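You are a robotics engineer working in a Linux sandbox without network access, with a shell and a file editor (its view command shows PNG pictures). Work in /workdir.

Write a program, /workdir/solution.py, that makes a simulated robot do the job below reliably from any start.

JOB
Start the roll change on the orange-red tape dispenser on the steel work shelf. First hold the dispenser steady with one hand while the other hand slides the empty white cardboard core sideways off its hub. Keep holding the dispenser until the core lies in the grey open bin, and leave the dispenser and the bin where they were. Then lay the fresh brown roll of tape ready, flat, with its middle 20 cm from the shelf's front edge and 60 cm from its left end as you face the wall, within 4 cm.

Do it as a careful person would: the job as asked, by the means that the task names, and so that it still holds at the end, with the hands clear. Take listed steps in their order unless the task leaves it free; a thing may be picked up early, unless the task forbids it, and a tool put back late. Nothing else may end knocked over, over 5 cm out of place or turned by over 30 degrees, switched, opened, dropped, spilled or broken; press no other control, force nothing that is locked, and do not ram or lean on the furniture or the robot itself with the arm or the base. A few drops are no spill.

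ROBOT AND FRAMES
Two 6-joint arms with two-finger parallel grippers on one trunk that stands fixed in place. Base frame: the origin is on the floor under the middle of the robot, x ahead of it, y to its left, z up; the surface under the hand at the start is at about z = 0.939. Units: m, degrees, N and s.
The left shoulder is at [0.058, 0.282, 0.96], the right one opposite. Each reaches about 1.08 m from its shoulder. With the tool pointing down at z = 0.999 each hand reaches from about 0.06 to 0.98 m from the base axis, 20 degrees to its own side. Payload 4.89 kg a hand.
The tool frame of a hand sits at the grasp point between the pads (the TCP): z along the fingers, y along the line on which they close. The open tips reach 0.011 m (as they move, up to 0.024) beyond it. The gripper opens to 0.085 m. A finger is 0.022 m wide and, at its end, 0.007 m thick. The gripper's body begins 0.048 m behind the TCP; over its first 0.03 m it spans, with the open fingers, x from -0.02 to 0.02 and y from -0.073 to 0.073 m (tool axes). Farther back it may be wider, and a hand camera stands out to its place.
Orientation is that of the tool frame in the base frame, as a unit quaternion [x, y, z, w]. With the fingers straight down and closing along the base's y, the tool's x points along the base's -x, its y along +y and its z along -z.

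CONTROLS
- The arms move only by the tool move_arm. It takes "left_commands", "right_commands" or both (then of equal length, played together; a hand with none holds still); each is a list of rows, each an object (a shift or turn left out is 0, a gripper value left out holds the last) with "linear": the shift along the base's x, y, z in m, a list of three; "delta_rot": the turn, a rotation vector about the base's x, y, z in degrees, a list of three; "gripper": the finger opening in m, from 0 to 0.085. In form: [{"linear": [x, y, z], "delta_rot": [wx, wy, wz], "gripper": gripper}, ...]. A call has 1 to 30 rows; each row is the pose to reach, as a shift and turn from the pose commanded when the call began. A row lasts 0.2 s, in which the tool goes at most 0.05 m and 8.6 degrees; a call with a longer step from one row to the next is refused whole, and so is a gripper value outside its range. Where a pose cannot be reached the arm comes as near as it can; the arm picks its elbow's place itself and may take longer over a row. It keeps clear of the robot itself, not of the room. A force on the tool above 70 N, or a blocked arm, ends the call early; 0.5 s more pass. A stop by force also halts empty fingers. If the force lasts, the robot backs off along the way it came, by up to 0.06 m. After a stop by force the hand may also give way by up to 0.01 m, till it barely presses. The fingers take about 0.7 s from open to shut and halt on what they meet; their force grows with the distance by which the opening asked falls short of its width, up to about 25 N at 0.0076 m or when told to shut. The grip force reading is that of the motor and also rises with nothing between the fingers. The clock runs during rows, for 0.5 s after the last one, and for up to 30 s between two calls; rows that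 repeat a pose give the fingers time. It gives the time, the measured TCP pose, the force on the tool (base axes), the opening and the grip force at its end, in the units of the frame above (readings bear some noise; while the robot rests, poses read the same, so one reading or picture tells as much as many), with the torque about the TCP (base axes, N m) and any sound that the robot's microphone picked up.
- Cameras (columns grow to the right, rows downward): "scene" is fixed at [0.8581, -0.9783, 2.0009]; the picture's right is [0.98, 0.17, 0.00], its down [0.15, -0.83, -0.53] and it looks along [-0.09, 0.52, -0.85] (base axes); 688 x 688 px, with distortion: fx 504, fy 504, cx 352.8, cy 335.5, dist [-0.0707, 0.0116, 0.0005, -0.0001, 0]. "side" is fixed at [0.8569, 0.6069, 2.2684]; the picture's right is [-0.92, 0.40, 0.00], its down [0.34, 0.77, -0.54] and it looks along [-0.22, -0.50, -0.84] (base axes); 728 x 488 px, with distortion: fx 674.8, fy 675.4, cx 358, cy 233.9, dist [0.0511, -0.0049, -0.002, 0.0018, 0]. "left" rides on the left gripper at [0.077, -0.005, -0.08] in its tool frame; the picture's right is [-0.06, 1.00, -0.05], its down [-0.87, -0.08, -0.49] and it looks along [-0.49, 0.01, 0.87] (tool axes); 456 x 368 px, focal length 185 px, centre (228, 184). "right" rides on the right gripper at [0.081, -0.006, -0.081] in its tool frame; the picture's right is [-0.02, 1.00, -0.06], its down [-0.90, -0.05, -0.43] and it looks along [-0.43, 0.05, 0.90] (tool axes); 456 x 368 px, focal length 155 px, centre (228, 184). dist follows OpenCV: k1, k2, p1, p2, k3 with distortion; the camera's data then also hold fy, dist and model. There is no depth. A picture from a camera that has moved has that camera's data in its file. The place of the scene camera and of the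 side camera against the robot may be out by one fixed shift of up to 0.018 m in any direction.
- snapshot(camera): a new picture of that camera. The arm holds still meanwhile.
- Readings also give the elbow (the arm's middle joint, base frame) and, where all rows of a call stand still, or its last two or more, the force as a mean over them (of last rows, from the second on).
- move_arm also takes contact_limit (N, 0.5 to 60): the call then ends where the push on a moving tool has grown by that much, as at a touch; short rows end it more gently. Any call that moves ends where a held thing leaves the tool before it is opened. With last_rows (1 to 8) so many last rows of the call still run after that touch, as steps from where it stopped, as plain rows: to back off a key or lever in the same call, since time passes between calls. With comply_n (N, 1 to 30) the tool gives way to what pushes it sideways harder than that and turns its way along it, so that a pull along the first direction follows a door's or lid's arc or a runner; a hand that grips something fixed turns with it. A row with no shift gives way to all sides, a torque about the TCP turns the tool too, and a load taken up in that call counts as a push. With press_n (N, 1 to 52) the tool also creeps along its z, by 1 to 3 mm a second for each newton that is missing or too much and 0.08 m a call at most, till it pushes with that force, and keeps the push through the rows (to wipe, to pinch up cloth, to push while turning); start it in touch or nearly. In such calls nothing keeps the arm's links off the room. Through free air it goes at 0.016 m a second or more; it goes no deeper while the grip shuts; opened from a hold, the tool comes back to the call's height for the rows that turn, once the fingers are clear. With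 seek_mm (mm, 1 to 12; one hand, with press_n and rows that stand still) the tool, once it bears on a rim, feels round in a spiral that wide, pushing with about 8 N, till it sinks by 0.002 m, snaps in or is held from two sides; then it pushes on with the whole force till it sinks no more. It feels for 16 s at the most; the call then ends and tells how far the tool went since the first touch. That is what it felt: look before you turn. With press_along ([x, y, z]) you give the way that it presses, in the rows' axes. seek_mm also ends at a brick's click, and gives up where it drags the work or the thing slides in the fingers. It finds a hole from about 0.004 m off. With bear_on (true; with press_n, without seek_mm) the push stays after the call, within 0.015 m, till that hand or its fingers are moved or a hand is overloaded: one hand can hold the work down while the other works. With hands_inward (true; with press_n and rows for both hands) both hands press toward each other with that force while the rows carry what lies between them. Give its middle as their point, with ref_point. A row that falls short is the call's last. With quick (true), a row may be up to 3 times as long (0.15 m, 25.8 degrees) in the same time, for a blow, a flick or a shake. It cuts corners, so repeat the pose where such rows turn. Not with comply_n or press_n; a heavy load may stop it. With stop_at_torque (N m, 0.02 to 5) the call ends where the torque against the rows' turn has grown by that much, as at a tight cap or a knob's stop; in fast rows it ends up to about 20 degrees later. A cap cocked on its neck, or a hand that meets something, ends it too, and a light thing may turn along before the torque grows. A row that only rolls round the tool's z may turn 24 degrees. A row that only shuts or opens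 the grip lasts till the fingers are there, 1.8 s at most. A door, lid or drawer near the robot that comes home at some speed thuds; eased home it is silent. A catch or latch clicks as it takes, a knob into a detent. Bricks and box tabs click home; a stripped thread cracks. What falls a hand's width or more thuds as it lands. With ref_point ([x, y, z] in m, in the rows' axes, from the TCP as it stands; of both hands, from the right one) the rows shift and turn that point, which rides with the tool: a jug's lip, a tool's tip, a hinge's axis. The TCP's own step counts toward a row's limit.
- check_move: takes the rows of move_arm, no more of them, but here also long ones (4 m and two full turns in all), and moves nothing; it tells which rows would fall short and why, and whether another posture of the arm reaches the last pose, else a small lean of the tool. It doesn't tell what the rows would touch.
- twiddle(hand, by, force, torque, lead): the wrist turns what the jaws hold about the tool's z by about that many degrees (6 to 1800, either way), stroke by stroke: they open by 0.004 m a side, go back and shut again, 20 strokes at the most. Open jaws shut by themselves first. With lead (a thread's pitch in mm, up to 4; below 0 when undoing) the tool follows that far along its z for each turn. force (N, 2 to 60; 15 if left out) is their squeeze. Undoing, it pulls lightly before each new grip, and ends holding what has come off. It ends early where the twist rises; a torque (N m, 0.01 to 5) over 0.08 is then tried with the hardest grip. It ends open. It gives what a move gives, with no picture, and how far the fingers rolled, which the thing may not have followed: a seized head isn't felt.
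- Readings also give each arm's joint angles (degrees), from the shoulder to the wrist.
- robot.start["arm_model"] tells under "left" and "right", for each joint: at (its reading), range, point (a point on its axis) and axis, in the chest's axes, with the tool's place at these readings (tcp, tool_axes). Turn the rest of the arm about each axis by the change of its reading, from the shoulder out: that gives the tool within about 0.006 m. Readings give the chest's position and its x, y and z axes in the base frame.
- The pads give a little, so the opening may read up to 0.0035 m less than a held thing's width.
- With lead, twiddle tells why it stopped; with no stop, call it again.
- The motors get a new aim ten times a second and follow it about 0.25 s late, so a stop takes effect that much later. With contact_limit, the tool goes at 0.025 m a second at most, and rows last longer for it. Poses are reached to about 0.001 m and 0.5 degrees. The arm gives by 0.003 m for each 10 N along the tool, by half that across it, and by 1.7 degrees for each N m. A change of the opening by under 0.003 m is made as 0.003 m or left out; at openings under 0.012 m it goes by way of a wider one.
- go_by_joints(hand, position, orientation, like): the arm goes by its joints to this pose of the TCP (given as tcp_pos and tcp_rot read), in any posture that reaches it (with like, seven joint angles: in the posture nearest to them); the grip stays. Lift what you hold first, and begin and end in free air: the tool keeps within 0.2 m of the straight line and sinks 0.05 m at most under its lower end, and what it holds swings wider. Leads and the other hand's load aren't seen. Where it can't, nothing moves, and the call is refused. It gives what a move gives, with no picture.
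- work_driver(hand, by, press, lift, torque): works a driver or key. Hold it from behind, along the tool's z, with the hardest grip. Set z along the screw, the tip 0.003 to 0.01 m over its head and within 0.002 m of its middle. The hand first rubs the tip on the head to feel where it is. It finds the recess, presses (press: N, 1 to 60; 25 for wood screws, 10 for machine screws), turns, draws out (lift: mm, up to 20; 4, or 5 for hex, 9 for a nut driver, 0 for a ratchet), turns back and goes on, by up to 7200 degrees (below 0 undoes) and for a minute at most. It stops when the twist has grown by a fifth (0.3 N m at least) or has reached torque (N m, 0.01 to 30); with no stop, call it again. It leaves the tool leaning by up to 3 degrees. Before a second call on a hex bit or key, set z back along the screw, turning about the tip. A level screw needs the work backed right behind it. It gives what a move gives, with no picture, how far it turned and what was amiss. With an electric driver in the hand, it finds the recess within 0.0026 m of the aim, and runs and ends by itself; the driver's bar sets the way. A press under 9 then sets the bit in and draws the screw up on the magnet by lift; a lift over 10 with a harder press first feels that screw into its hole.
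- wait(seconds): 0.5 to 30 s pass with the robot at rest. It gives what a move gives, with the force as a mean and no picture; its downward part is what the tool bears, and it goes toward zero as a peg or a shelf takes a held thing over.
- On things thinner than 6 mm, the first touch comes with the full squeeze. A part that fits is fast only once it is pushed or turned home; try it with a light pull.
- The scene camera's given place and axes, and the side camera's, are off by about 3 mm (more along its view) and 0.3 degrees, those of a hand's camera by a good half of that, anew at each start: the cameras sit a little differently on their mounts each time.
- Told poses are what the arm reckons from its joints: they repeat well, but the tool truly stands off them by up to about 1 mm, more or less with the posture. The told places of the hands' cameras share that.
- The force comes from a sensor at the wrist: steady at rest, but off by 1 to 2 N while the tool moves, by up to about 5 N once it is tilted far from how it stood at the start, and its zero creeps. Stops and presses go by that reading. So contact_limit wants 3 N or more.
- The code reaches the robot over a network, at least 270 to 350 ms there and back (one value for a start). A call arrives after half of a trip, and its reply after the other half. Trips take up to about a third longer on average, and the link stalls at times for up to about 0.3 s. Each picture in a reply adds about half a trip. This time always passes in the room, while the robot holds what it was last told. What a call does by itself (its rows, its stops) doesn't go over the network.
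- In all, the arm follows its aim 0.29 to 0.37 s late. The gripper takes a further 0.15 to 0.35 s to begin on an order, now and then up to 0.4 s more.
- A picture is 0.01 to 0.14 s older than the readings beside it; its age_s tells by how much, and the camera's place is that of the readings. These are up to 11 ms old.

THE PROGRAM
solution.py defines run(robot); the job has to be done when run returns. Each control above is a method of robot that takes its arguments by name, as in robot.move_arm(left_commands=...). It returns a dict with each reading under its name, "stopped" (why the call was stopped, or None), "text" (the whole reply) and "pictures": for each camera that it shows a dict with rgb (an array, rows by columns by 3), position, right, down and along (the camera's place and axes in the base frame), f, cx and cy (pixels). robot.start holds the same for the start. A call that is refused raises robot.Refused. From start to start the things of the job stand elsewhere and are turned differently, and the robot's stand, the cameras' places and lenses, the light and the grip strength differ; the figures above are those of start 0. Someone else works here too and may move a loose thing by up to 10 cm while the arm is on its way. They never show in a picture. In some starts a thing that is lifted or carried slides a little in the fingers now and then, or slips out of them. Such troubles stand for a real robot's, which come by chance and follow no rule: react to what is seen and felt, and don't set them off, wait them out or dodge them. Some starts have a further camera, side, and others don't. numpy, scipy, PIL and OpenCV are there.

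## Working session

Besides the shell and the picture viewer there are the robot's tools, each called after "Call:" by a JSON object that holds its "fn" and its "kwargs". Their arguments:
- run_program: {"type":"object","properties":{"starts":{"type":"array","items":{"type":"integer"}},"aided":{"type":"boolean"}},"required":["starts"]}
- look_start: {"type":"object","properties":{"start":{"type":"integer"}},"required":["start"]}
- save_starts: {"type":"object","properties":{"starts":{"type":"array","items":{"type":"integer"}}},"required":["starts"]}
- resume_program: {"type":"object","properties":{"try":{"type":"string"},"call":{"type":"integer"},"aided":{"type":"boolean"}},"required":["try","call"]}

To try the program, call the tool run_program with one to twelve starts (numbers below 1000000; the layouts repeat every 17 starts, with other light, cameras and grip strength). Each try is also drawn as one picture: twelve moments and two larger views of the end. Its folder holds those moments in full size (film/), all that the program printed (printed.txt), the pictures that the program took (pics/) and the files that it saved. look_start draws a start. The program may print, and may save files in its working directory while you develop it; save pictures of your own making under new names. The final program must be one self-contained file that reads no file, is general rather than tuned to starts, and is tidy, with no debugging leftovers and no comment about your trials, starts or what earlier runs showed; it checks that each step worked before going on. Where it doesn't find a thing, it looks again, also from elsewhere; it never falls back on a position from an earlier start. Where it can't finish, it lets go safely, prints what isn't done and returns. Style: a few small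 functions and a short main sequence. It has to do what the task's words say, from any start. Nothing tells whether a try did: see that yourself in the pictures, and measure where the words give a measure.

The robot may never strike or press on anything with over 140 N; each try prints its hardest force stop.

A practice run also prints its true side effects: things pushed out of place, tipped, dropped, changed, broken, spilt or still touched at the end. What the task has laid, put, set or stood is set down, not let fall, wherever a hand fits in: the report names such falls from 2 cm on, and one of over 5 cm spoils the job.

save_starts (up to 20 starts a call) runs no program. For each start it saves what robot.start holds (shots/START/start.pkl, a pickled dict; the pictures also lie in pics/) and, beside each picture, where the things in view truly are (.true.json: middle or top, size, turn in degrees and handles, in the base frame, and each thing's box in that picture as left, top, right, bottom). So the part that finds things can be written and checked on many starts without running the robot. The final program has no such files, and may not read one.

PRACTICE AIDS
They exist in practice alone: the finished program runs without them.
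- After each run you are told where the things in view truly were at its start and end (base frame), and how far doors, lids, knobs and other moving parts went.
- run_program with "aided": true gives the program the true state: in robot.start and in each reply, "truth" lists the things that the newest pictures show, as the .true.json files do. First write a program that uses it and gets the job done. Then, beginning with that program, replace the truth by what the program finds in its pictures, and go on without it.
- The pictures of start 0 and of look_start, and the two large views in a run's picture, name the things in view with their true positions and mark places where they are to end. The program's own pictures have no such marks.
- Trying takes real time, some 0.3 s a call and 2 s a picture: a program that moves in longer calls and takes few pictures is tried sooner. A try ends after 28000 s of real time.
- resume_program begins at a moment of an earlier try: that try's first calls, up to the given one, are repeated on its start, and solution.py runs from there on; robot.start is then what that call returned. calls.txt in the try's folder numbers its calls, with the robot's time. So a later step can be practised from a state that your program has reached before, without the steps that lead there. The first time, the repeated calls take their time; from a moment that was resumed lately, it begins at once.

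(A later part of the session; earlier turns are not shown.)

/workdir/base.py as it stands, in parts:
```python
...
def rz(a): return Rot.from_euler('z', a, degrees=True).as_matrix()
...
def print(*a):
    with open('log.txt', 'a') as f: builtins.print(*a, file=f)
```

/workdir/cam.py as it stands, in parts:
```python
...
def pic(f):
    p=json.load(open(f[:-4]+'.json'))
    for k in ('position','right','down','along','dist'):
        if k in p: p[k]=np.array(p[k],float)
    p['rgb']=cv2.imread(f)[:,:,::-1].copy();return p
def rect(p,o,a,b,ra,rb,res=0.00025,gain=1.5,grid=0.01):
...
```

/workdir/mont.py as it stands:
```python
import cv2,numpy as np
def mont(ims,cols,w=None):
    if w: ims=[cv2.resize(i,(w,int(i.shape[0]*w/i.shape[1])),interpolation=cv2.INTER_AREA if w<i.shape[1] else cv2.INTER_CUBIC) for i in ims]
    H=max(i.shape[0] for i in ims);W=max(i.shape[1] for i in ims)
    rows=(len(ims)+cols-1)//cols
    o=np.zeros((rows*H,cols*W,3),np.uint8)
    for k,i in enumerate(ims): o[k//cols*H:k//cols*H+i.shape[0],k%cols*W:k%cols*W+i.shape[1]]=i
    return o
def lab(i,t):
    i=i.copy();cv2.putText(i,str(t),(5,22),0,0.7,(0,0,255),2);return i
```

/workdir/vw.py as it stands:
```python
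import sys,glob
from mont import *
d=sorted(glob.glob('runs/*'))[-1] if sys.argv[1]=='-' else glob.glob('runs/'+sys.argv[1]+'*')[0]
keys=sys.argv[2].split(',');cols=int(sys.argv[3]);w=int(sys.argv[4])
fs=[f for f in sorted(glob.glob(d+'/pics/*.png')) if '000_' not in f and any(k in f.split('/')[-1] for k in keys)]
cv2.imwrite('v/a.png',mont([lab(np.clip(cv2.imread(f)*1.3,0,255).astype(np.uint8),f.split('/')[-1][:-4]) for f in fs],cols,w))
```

Call:
{"fn": "run_program", "kwargs": {"starts": [15,16], "aided": true}}

```text
start 15: the program ran to its end; ended at 46 s after 29 calls; force stops 0; side effects: core broken; dispenser right is still touched; core is still touched; picture: runs/006_start15/film.png
truly, at the start (base frame, m): tape dispenser middle [0.563, 0.241, 0.962], turned -83.0 degrees; empty tape core middle [0.519, 0.232, 0.982], turned 7.0 degrees; core bin top [0.905, -0.197, 0.942], turned 180.0 degrees; roll of packing tape middle [0.601, -0.188, 0.962], turned -86.0 degrees; front work shelf top [0.55, -0.418, 0.938], turned -87.0 degrees; right hub arm middle [0.537, 0.254, 0.983], turned to -0.0 degrees (shut 0.0, open 42.0); tape end middle [0.615, -0.238, 0.962], turned to 0.0 degrees (shut 0.0, open 110.0); tape end middle [0.634, -0.228, 0.962], turned to -0.0 degrees (shut 0.0, open 110.0); brown tape end middle [0.637, -0.151, 0.962], turned to 0.0 degrees (shut 0.0, open 110.0); tape end middle [0.649, -0.169, 0.962], turned to -0.0 degrees (shut 0.0, open 110.0); tape end middle [0.653, -0.19, 0.962], turned to -0.0 degrees (shut 0.0, open 110.0); right tape roller middle [0.645, 0.251, 0.954], turned to 0.0 degrees (shut 0.0, open 360.0); tape end middle [0.754, -0.432, 0.962], turned to 0.0 degrees (shut 0.0, open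 110.0); tape end middle [0.749, -0.474, 0.962], turned to 0.0 degrees (shut 0.0, open 110.0); core bin middle [0.905, -0.197, 1.001], turned 180.0 degrees; tape end middle [0.76, -0.493, 0.962], turned to 0.0 degrees (shut 0.0, open 110.0)
truly, at the end (base frame, m): tape dispenser middle [0.563, 0.242, 0.962], turned -83.0 degrees; empty tape core middle [0.528, 0.163, 0.99], turned 5.0 degrees; core bin top [0.905, -0.197, 0.942], turned 180.0 degrees; roll of packing tape middle [0.601, -0.188, 0.962], turned -86.0 degrees; front work shelf top [0.55, -0.418, 0.938], turned -87.0 degrees; right tape roller middle [0.645, 0.251, 0.954], turned to -0.0 degrees (shut 0.0, open 360.0); right hub arm middle [0.537, 0.255, 0.983], turned to -0.0 degrees (shut 0.0, open 42.0); brown tape end middle [0.637, -0.151, 0.962], turned to 0.0 degrees (shut 0.0, open 110.0); tape end middle [0.649, -0.169, 0.962], turned to -0.0 degrees (shut 0.0, open 110.0); tape end middle [0.653, -0.19, 0.962], turned to -0.0 degrees (shut 0.0, open 110.0); tape end middle [0.634, -0.228, 0.962], turned to -0.0 degrees (shut 0.0, open 110.0); tape end middle [0.615, -0.238, 0.962], turned to 0.0 degrees (shut 0.0, open 110.0)
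truly, parts that move: right hub arm turns from 0 (shut) to 42 (open) degrees: -0 at the start, -0 to 4 on the way, -0 at the end; tape end turns from 0 (shut) to 110 (open) degrees: 0 at the start, 0 to 0 on the way, 0 at the end; tape end turns from 0 (shut) to 110 (open) degrees: -0 at the start, -0 to -0 on the way, -0 at the end; brown tape end turns from 0 (shut) to 110 (open) degrees: 0 at the start, 0 to 0 on the way, 0 at the end; tape end turns from 0 (shut) to 110 (open) degrees: -0 at the start, -0 to -0 on the way, -0 at the end; tape end turns from 0 (shut) to 110 (open) degrees: -0 at the start, -0 to -0 on the way, -0 at the end; right tape roller turns from 0 (shut) to 360 (open) degrees: 0 at the start, 0 to 0 on the way, -0 at the end; tape end turns from 0 (shut) to 110 (open) degrees: 0 at the start, 0 to 0 on the way, 0 at the end

start 16: the program ran to its end; ended at 44 s after 29 calls; force stops 0; side effects: core broken; dispenser right is still touched; core is still touched; picture: runs/006_start16/film.png
truly, at the start (base frame, m): tape dispenser middle [0.622, 0.12, 0.963], turned -112.0 degrees; empty tape core middle [0.578, 0.133, 0.983], turned -22.0 degrees; roll of packing tape middle [0.558, -0.307, 0.963], turned -104.0 degrees; front work shelf top [0.48, -0.523, 0.939], turned -96.0 degrees; right hub arm middle [0.605, 0.145, 0.984], turned to -0.0 degrees (shut 0.0, open 42.0); right tape roller middle [0.698, 0.089, 0.955], turned to 0.0 degrees (shut 0.0, open 360.0); tape end middle [0.608, -0.697, 0.963], turned to 0.0 degrees (shut 0.0, open 110.0); core bin middle [0.903, -0.365, 1.001], turned -144.0 degrees; roll of packing tape middle [0.648, -0.731, 0.963], turned 104.0 degrees
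truly, at the end (base frame, m): tape dispenser middle [0.62, 0.12, 0.963], turned -111.0 degrees; empty tape core middle [0.554, 0.07, 0.99], turned -22.0 degrees; roll of packing tape middle [0.558, -0.307, 0.963], turned -104.0 degrees; front work shelf top [0.48, -0.523, 0.939], turned -96.0 degrees; right tape roller middle [0.697, 0.09, 0.956], turned to -0.0 degrees (shut 0.0, open 360.0); right hub arm middle [0.603, 0.143, 0.985], turned to -0.0 degrees (shut 0.0, open 42.0)
truly, parts that move: right hub arm turns from 0 (shut) to 42 (open) degrees: -0 at the start, -0 to 3.9 on the way, -0 at the end; right tape roller turns from 0 (shut) to 360 (open) degrees: 0 at the start, 0 to 0 on the way, -0 at the end; tape end turns from 0 (shut) to 110 (open) degrees: 0 at the start, 0 to 0 on the way, 0 at the end; tape end turns from 0 (shut) to 110 (open) degrees: -0 at the start, -0 to -0 on the way, -0 at the end; tape end turns from 0 (shut) to 110 (open) degrees: -0 at the start, -0 to -0 on the way, -0 at the end; tape end turns from 0 (shut) to 110 (open) degrees: -0 at the start, -0 to -0 on the way, -0 at the end; tape end turns from 0 (shut) to 110 (open) degrees: -0 at the start, -0 to -0 on the way, -0 at the end; tape end turns from 0 (shut) to 110 (open) degrees: -0 at the start, -0 to -0 on the way, -0 at the end
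```

```bash
cd /workdir; for d in runs/005*; do echo $d; tail -n +6 $d/log.txt | sed 's/ q \[[^]]*\]//' | tr -s ' '; done; python3 vw.py 005_start15 _ 3 456; mv v/a.png v/b.png; python3 vw.py 005_start16 _ 3 456
```

```text
runs/005*tail: cannot open 'runs/005*/log.txt' for reading: No such file or directory
Traceback (most recent call last):
  File "/workdir/vw.py", line 3, in <module>
    d=sorted(glob.glob('runs/*'))[-1] if sys.argv[1]=='-' else glob.glob('runs/'+sys.argv[1]+'*')[0]
                                                               ~~~~~~~~~~~~~~~~~~~~~~~~~~~~~~~~~~^^^
IndexError: list index out of range
Traceback (most recent call last):
  File "/workdir/vw.py", line 3, in <module>
    d=sorted(glob.glob('runs/*'))[-1] if sys.argv[1]=='-' else glob.glob('runs/'+sys.argv[1]+'*')[0]
                                                               ~~~~~~~~~~~~~~~~~~~~~~~~~~~~~~~~~~^^^
IndexError: list index out of range
```

View /workdir/v/b.png

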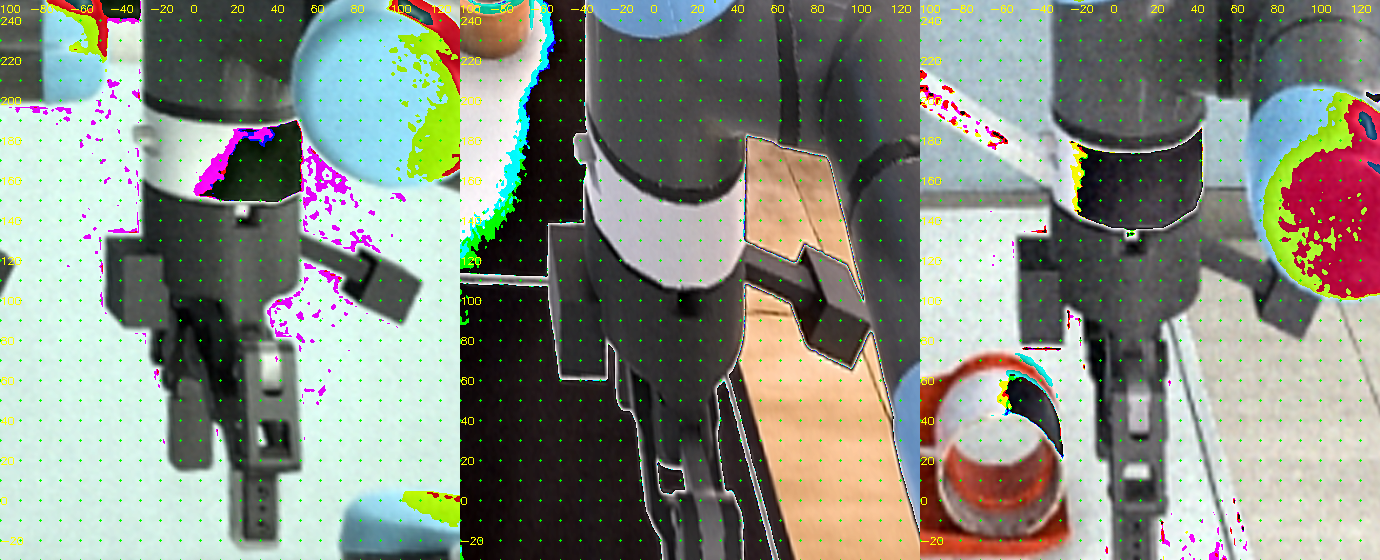

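```bash
cd /workdir; for d in runs/006*; do echo $d; tail -n +6 $d/log.txt | sed 's/ q \[[^]]*\]//' | tr -s ' '; done; python3 vw.py 006_start15 _ 3 456
```

```text
runs/006_start15
left t 15.7 [0.5967, 0.2453, 0.9544] err [-0.0002 0.0001 0.0002] F [0.4, -0.2, 0.9] w 0.0851 0.1 None
left t 17.6 [0.597, 0.2453, 0.9597] err [ 0.0003 0. -0.0007] F [-0.2, 0.8, 0.2] w 0.0851 0.1 None
left t 20.1 [0.597, 0.2453, 0.96] err None F [0.6, 0.6, 0.4] w 0.0787 35.7 None
right t 22.7 [0.5215, 0.2155, 1.0201] err [0.0006 0.0008 0.0001] F [-1.3, 0.5, 1.6] w 0.0851 0.0 None
right t 25.9 [0.5191, 0.2291, 0.9799] err [ 0. -0.0005 -0.0001] F [-1.3, 0.3, 1.9] w 0.0851 0.1 None
right t 29.1 [0.519, 0.229, 0.9802] err None F [-1.5, 0.4, 2.2] w 0.0817 35.8 None
## grip [ 0.3 0.2 -0.4] [-0.2 0.1 0.3] [0.1 0. 0. ] [-0. 0. -0.] 0.0787 0.0817 [-0.1 -0.5 0.2] None []
## lift [ 0.4 0.1 -0.5] [-0.5 -0.2 -1. ] [0.1 0. 0. ] [ 0.1 -0. -0. ] 0.0787 0.0817 [ 1.1 -0.1 11. ] None []
## 0 [ 0.6 0. -0.6] [-0.3 0. -0.7] [0.1 0.1 0. ] [ 0. 0. -0.] 0.0787 0.0817 [ 1.1 -3.8 10.5] None []
## 1 [ 0.5 0.1 -0.4] [-0.2 0.5 -0.1] [0. 0.1 0. ] [-0.1 0. -0. ] 0.0787 0.0817 [ 0.9 -8. 10.3] None []
## 2 [ 1.2 -0.2 -0.5] [-0.9 1.1 -0.5] [0.1 0.1 0. ] [-0. -0. -0.] 0.0787 0.079 [ 0.8 -12.3 11.2] None []
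## 3 [ 0.1 -4.8 0.6] [-0.1 6.2 -0.3] [0.1 0. 0.3] [-0. -0. 0.2] 0.0787 0.079 [ 0.6 -14.5 10.7] None []
## 4 [-0.8 -9.8 1.5] [ 1. 10.3 -0.8] [ 0.3 -0.1 0.6] [0. 0. 0.2] 0.0787 0.079 [ 0.3 -17.2 10.4] None []
## 5 [-1. -9.7 0.7] [ 0.6 10.9 -0.6] [ 0.3 -0.1 0.7] [-0.1 0. 0.1] 0.0787 0.079 [ 0.3 -22.1 10.2] None []
## 6 [-1. -9.1 0.7] [ 0.1 10.2 -0.9] [ 0.3 -0.1 0.7] [-0.1 -0. -0. ] 0.0787 0.079 [ 0.3 -25.5 11. ] None []
## 7 [ -0.4 -10. -0.1] [ 0.1 11.3 -1.1] [0.3 0. 0.8] [-0.1 -0. -0. ] 0.0787 0.0787 [ 0.3 -28.9 10.3] None []
## out [ 0.4 -0.2 0.7] [-0.2 0.4 -0.4] [ 0.1 -0.1 -0. ] [-0. -0. -0.] 0.0787 0.073 [ 1. -72.7 10.9] None ['crack']
runs/006_start16
left t 15.4 [0.6533, 0.1072, 0.9551] err [-0.0003 -0. -0.0001] F [0.1, 0.8, 3.7] w 0.0851 0.0 None
left t 16.9 [0.6529, 0.1071, 0.9608] err [-0.0004 -0.0001 -0.0003] F [0.4, 0.5, 0.9] w 0.0851 0.1 None
left t 19.4 [0.653, 0.1069, 0.961] err None F [0.1, 0.4, 1.1] w 0.0792 46.0 None
right t 21.9 [0.5727, 0.1172, 1.0204] err [ 0.0003 -0.0002 -0.0006] F [1.0, 0.5, 0.2] w 0.0851 0.0 None
right t 24.9 [0.5778, 0.1319, 0.9816] err [-0.0002 0.0006 0.0006] F [1.1, 0.7, 0.3] w 0.0851 0.1 None
right t 27.7 [0.5778, 0.1318, 0.9819] err None F [1.2, 0.9, 0.3] w 0.0818 46.7 None
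## grip [ 0.4 -0.3 -0.2] [0. 0.2 0. ] [ 0. 0.1 -0. ] [-0. -0. 0.] 0.0792 0.0818 [-0.4 0.4 0.9] None []
## lift [ 0.1 -0.4 0.1] [-0.9 0.1 -2. ] [ 0.1 0.1 -0. ] [-0.1 -0. -0.1] 0.0792 0.0818 [ 0.2 0.5 10.7] None []
## 0 [ 1. -1.2 0.7] [-0.6 1.3 -2.1] [0. 0.1 0.1] [-0. 0.1 0. ] 0.0792 0.0818 [-0. -3. 10.6] None []
## 1 [ 0.9 -1.4 1.2] [-1.2 1.4 -2.7] [0. 0.1 0.1] [ 0. 0. -0.] 0.0792 0.0818 [ 0.5 -6.7 11. ] None []
## 2 [ 2.8 -3.2 0.7] [-3. 3.4 -1.9] [0.1 0.1 0.2] [-0.1 0. 0. ] 0.0792 0.0792 [ 0.2 -11.2 10.8] None []
## 3 [ 2.5 -6.7 0.6] [-2.3 7. -1.1] [0.2 0.1 0.4] [-0. 0.1 0.2] 0.0792 0.0792 [ 0.1 -13. 10.9] None []
## 4 [ 1.4 -12. 1.1] [-0.8 12.6 -1. ] [0.4 0.1 0.6] [-0.1 0.1 0.3] 0.0792 0.0792 [ -0.5 -16. 11. ] None []
## 5 [ 1. -15.8 0.5] [-0.4 16.5 -1.4] [0.5 0.1 0.8] [-0.1 0.1 0.4] 0.0792 0.0792 [ -0.6 -18.7 11.2] None []
## 6 [ 0.2 -19. 2. ] [ 0.4 19.9 -1.7] [0.5 0.1 1.2] [-0.1 0.1 0.3] 0.0792 0.0792 [ -0.7 -21.3 11.2] None []
## 7 [ 0.7 -22.6 1.8] [-0.5 22.7 -1.7] [0.6 0.1 1.3] [-0. 0.1 0.4] 0.0788 0.0792 [ -0.6 -24.6 11.6] None []
## out [ 0.3 -0.8 -0.7] [ 0.4 0.6 -0.4] [ 0.1 0.1 -0. ] [-0.1 0.1 0. ] 0.0795 0.0662 [ 0.6 -71.3 11.7] None ['crack']
```

View /workdir/v/a.png

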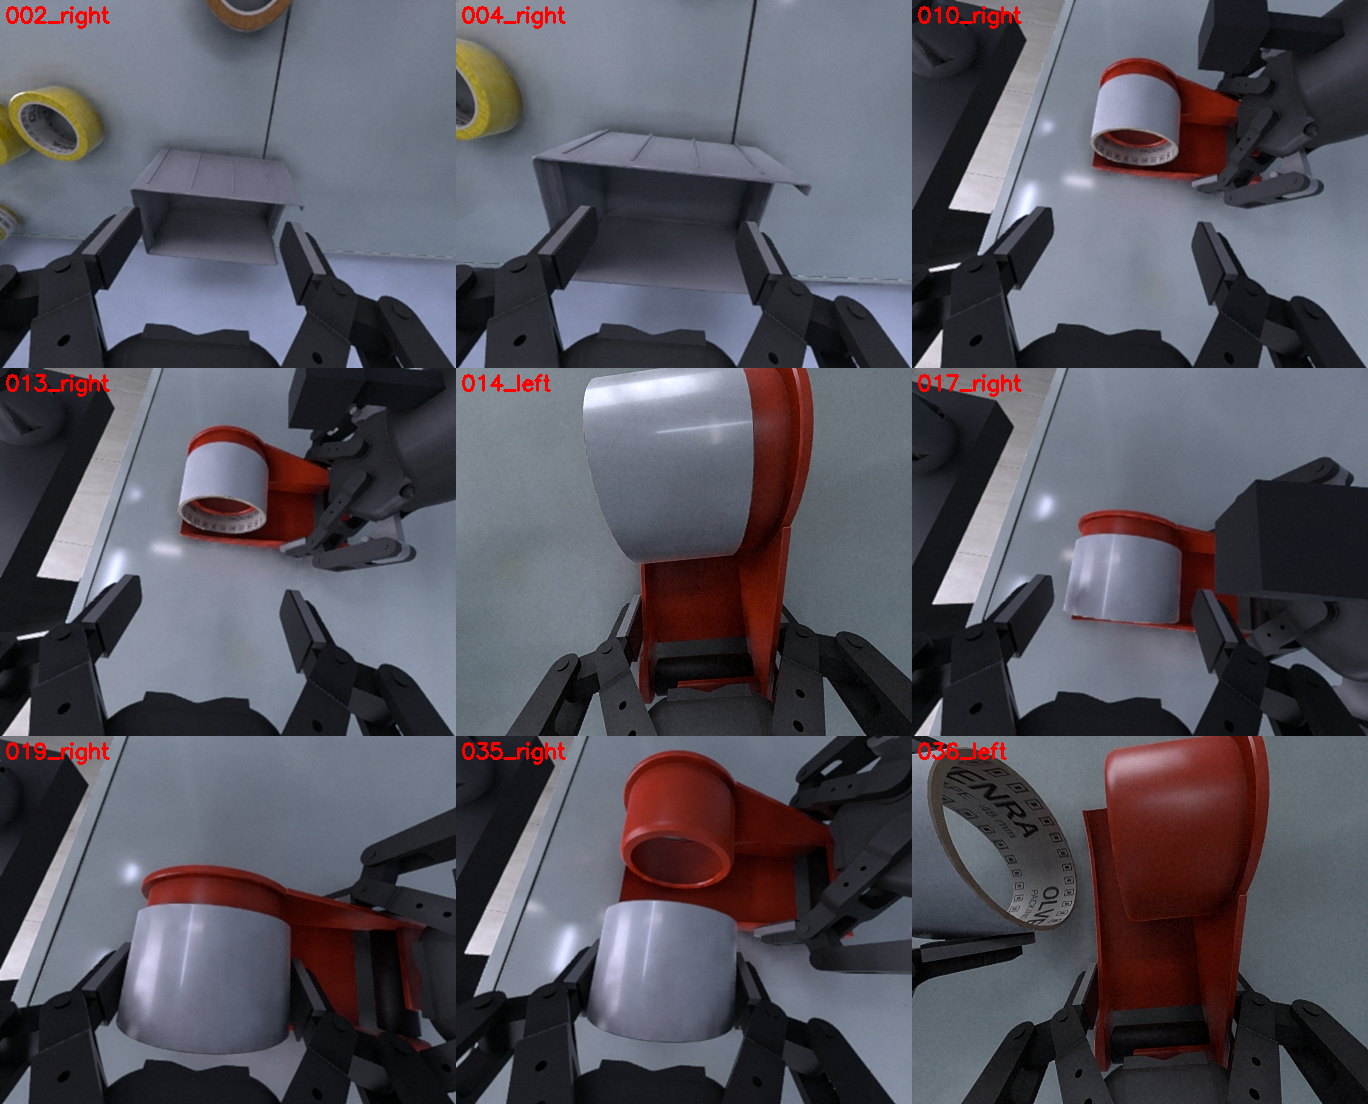

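```bash
cd /workdir; python3 -c "
from cam import *;from mont import *;from base import rz
d='runs/006_start15/pics/'
o=np.array([0.905,-0.197,0.938]);F=rz(180);u,v,z=F.T
ims=[rect(pic(d+'004_right.png'),o+0.075*u,v,z,(-.14,.14),(-.02,.14),res=0.0004),rect(pic(d+'004_right.png'),o+0.125*z,v,u,(-.14,.14),(-.1,.1),res=0.0004),rect(pic(d+'002_right.png'),o+0.125*z,v,u,(-.14,.14),(-.1,.1),res=0.0004)]
d='runs/006_start16/pics/'
o=np.array([0.903,-0.365,0.939]);F=rz(-144);u,v,z=F.T
ims+=[rect(pic(d+'004_right.png'),o-0.113*v,u,z,(-.14,.14),(-.02,.14),res=0.0004),rect(pic(d+'004_right.png'),o,v,u,(-.14,.14),(-.1,.1),res=0.0004),rect(pic(d+'002_right.png'),o+0.072*u,v,z,(-.14,.14),(-.02,.14),res=0.0004)]
cv2.imwrite('v/a.png',mont(ims,2))"
```

```text
(no output)
```

View /workdir/v/a.png

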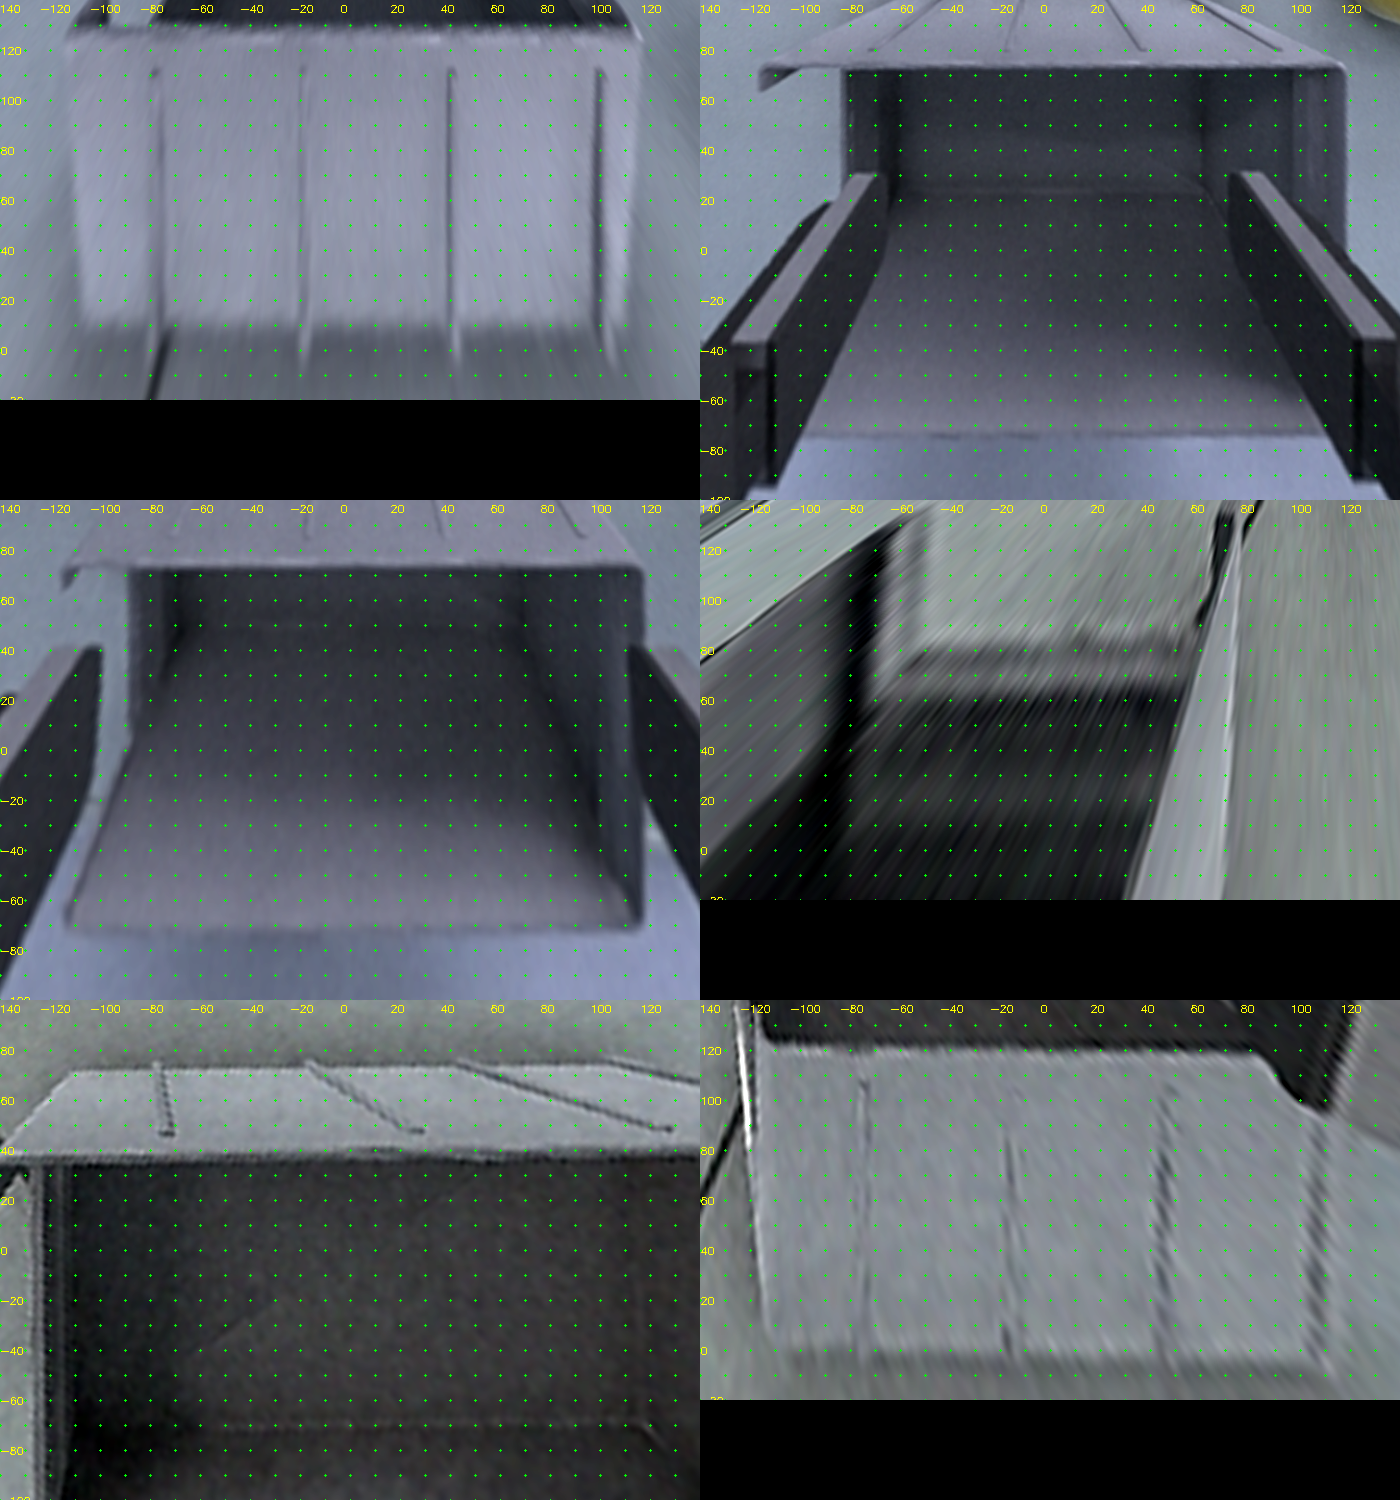

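```bash
cd /workdir; cat > plan0.py <<'E'
import numpy as np,itertools
from scipy.spatial.transform import Rotation as Rot
DOWN=np.diag([-1.,1,-1])
def turn(ax,a): return Rot.from_euler(ax,a,degrees=True).as_matrix()
H=[(0,s*y,z,r) for s in(-1,1) for y,z,r in[(47,0,12),(58,-35,15),(62,-50,15),(58,-70,17),(50,-88,17)]]+[(0,0,z,41) for z in range(-105,-230,-30)]+[(0,0,-242,58),(84,0,-94,23),(57,0,-117,13)]+[(-45,y,z,16) for y in(-9,9) for z in(-92,-115)]
H=np.array(H)/1000
def reach(p,R):
    W=p-0.242*R[...,2]-[0.06,-0.42,0.96]
    q1=np.arctan2(W[...,1],W[...,0])-np.arcsin(0.133/np.hypot(W[...,0],W[...,1]))
    n=np.stack([-np.sin(q1),np.cos(q1),0*q1],-1)
    a=np.cross(R[...,2],n);a/=np.linalg.norm(a,axis=-1,keepdims=True)
    q6=np.degrees(np.arctan2((n*R[...,0]).sum(-1),(n*R[...,1]).sum(-1)))
    return np.linalg.norm(W-0.1*a-0.133*n,axis=-1),q6
def clear(P,r):
    e=np.abs(P[...,:2])-[0.072,0.114]
    d=np.abs(np.where(e.max(-1)<0,e.max(-1),np.linalg.norm(np.maximum(e,0),axis=-1)))
    return (np.hypot(d,np.maximum(P[...,2]-0.125,0))-r-0.002).min(-1)
def plan(b,yaw,al,kappa):
    F=turn('z',yaw);b=np.array([*b,0.945])
    ax=np.array([np.cos(np.radians(al)),0,np.sin(np.radians(al))]);e1=np.array([0,1.,0]);e2=np.cross(ax,e1)
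    t=np.arange(12)*np.pi/6
    C=np.concatenate([s*0.024*ax+0.041*(np.cos(t)[:,None]*e1+np.sin(t)[:,None]*e2) for s in(-1,1)])
    S=np.concatenate([H[:,:3],C]);r=np.r_[H[:,3],np.zeros(len(C))]
    best=(-9,)
    xy=np.array([(x,y,0) for x in np.arange(-.03,.031,.01) for y in np.arange(-.07,.071,.01)])
    for sp in range(-180,180,15):
      for tx in range(-10,41,10):
        for ty in range(-50,21,10):
            R=Rot.from_rotvec([tx,ty,0],degrees=True).as_matrix()@turn('z',sp)@DOWN
            L=S@(F.T@R).T;h=0.004-L[len(H):,2].min()
            up=np.array([0,0,0.135])-kappa*0.135*R[:,2]*[1,1,0]
            p=b+(xy+[0,0,h])@F.T
            d,q6=reach(p,R);d2,_=reach(p+up,R)
            ok=(np.maximum(d,d2)<0.807)&(np.abs(q6)<165)
            if not ok.any():continue
            c=np.min([clear(xy[ok,None]+[0,0,h]+L+k*F.T@up,r) for k in (0,0.3,0.6,0.8)],0)
            i=c.argmax()
            if c[i]>best[0]:best=(c[i],sp,tx,ty,int(np.degrees(np.arcsin(abs((R@ax)[2])))))
    return (round(best[0]*1000),)+best[1:]
for b,y in [((.917,.027),38),((.95,-.033),-103),((.985,-.174),133),((.925,-.128),83),((.988,-.227),148),((.994,-.259),-23),((.892,-.146),-177),((.96,0),20),((.96,0),65),((1.0,0),110),((1.0,0),20)]:
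    print(b,y,round(np.hypot(b[0]-.06,b[1]+.42),3),*[plan(b,y,40,k) for k in(0,.5,1)],'| down',plan(b,y,-40,.5))
E
time python3 plan0.py
```

```text
(0.917, 0.027) 38 0.967 (-3, -45, 40, -40, 20) (-2, 45, 10, -30, 65) (1, 60, 10, -20, 56) | down (-1, 30, 10, -30, 8)
(0.95, -0.033) -103 0.97 (4, -45, 10, -50, 47) (9, 120, -10, -40, 7) (9, 120, -10, -40, 7) | down (9, -150, -10, -40, 57)
(0.985, -0.174) 133 0.957 (9, -90, 30, -30, 6) (9, -90, 30, -30, 6) (12, -90, 20, -20, 18) | down (9, -90, 20, -20, 55)
(0.925, -0.128) 83 0.913 (12, 120, -10, -30, 14) (12, 120, -10, -20, 20) (12, 120, -10, -20, 20) | down (11, 120, -10, -20, 56)
(0.988, -0.227) 148 0.948 (4, 90, 20, -40, 44) (9, -75, 30, -20, 12) (9, -75, 30, -20, 12) | down (7, -75, 30, -20, 54)
(0.994, -0.259) -23 0.948 (4, 105, 30, -30, 47) (4, -45, 20, -20, 34) (6, -30, 10, -20, 49) | down (4, -30, 30, -20, 29)
(0.892, -0.146) -177 0.876 (9, -135, 20, -10, 18) (9, -135, 10, -10, 25) (11, -135, 40, 0, 8) | down (10, 0, 0, -10, 30)
(0.96, 0) 20 0.993 (-1, 105, 20, -50, 26) (-8, -75, 30, -50, 9) (-1, 105, 20, -50, 26) | down (-8, -75, 30, -50, 31)
(0.96, 0) 65 0.993 (-3, -45, 40, -40, 20) (2, 120, 0, -40, 14) (1, 75, 0, -40, 38) | down (2, 120, 0, -40, 47)
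(1.0, 0) 110 1.03 (-2, -75, 20, -50, 17) (-5, 135, 30, -30, 28) (-2, -75, 20, -50, 17) | down (-5, 135, 30, -30, 28)
(1.0, 0) 20 1.03 (-1, 105, 20, -50, 26) (-8, -75, 30, -50, 9) (-1, 105, 20, -50, 26) | down (-8, -75, 30, -50, 31)
real	0m48.137s
user	0m48.308s
sys	0m0.016s
```

```bash
cd /workdir; cat > plan1.py <<'E'
import numpy as np,itertools,sys
from scipy.spatial.transform import Rotation as Rot
from scipy.optimize import differential_evolution as DE
exec(open('plan0.py').read().split('def plan')[0])
BODY=H[10:]
SHUT=np.array([(0,s*y,z,r) for s in(-1,1) for y,z,r in[(14,12,12),(25,-22,15),(32,-40,17),(40,-58,17),(42,-75,17)]])/1000
def plan(b,yaw,al,c,wall,gapmax):
    F=turn('z',yaw);b=np.array([*b,0.945]);HH=np.r_[SHUT,BODY] if wall else H
    ax=np.array([np.cos(np.radians(al)),0,np.sin(np.radians(al))]);e1=np.array([0,1.,0]);e2=np.cross(ax,e1)
    t=np.arange(12)*np.pi/6
    C=np.array(c)/1000+np.concatenate([s*0.024*ax+0.041*(np.cos(t)[:,None]*e1+np.sin(t)[:,None]*e2) for s in(-1,1)])
    S=np.concatenate([HH[:,:3],C]);r=np.r_[HH[:,3],np.zeros(len(C))];n=len(HH)
    def ev(q):
        x,y,gap,tx,ty,sp,dx,dy,ex,ey=q;cl=[];bad=0
        for k in (0,.25,.5,.75,1):
            R=Rot.from_rotvec(np.c_[tx+k*ex,ty+k*ey,0*x],degrees=True).as_matrix()@Rot.from_rotvec(np.c_[0*x,0*x,sp],degrees=True).as_matrix()@DOWN
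            L=S@R.transpose(0,2,1)@F
            if k==0:h=0.004+gap-L[:,n:,2].min(1);ct=np.degrees(np.arcsin(abs((R@ax)[:,2])))
            p=np.c_[x+k*dx,y+k*dy,h+k*0.14]
            d,q6=reach(b+p@F.T,R);bad=bad+np.maximum(d-0.812,0)+np.maximum(abs(q6)-170,0)*.001
            cl.append(clear(p[:,None]+L,r))
        return np.min(cl,0),bad,ct
    def cost(q):
        cl,bad,ct=ev(q);return -np.minimum(cl,0.02)+3*bad+0.1*q[2]
    res=min((DE(cost,[(-.045,.045),(-.085,.085),(0,gapmax),(-30,50),(-60,30),sp,(-.1,.1),(-.1,.1),(-20,20),(-20,20)],vectorized=True,updating='deferred',popsize=10,maxiter=100,polish=False,seed=0) for sp in[(-180,-60),(-60,60),(60,200)]),key=lambda r:r.fun)
    cl,bad,ct=ev(res.x[:,None])
    return '%3d g%2d sp%4d ct%2d%s'%(cl[0]*1000,res.x[2]*1000,res.x[5],ct[0],'!' if bad[0]>1e-3 else ' ')
for b,y in [((.917,.027),38),((.95,-.033),-103),((.988,-.227),148),((.994,-.259),-23),((.892,-.146),-177),((.96,0),20),((.96,0),65),((1.0,0),110),((1.0,0),20)]:
    print('%.3f %4d'%(np.hypot(b[0]-.06,b[1]+.42),y),*[plan(b,y,*o) for o in [(40,(0,0,0),0,1e-4),(40,(6,0,12),0,1e-4),(40,(6,0,12),0,.03),(-40,(-6,0,12),0,1e-4),(50,(14,-39,28),1,1e-4),(90,(0,39,30),1,1e-4)]],sep=' | ',flush=True)
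E
time python3 plan1.py
```

```text
0.967   38 |   5 g 0 sp  51 ct49  |   8 g 0 sp  44 ct54  |  20 g25 sp  47 ct55  |   8 g 0 sp  40 ct19  |  19 g 0 sp  23 ct55  |  20 g 0 sp  62 ct42 
0.970 -103 |  13 g 0 sp-144 ct17  |  16 g 0 sp 113 ct22  |  20 g 9 sp 108 ct24  |  16 g 0 sp-131 ct50  |  22 g 0 sp -85 ct40  |  22 g 0 sp  93 ct50 
0.948  148 |  13 g 0 sp -73 ct15  |  16 g 0 sp -70 ct25  |  20 g 8 sp -62 ct26  |  17 g 0 sp -41 ct36  |  21 g 0 sp -69 ct33  |  20 g 0 sp 168 ct51 
0.948  -23 |  13 g 0 sp-161 ct17  |  15 g 0 sp -59 ct20  |  20 g10 sp -54 ct23  |  17 g 0 sp -35 ct37  |  20 g 0 sp -58 ct41  |  22 g 0 sp 135 ct59 
0.876 -177 |  13 g 0 sp-135 ct16  |  17 g 0 sp 146 ct31  |  20 g 5 sp 152 ct34  |  18 g 0 sp   3 ct33  |  20 g 0 sp-154 ct43  |  21 g 0 sp   8 ct66 
0.993   20 |   0 g 0 sp -62 ct25  |   2 g 0 sp -72 ct17  |   2 g 0 sp -73 ct18  |   2 g 0 sp -70 ct24  |  16 g 0 sp   0 ct52  |  11 g 0 sp  41 ct57 
0.993   65 |   0 g 0 sp 141 ct27  |  10 g 0 sp  81 ct32  |  20 g26 sp  82 ct35  |  11 g 0 sp  85 ct39  |  20 g 0 sp -97 ct38  |  23 g 0 sp  85 ct49 
1.030  110 |   0 g 0 sp -59 ct26  |   2 g 0 sp 111 ct20  |  18 g29 sp -90 ct15  |   9 g 0 sp -90 ct47  |  20 g 0 sp -95 ct25  |  21 g 0 sp 131 ct40 
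1.030   20 |   0 g 0 sp -61 ct26  |   2 g 0 sp -70 ct20  |   2 g 0 sp 109 ct23  |   2 g 0 sp -71 ct23  |   2 g 0 sp -18 ct50  |   0 g 0 sp 172 ct44 
real	1m2.003s
user	1m2.044s
sys	0m0.080s
```

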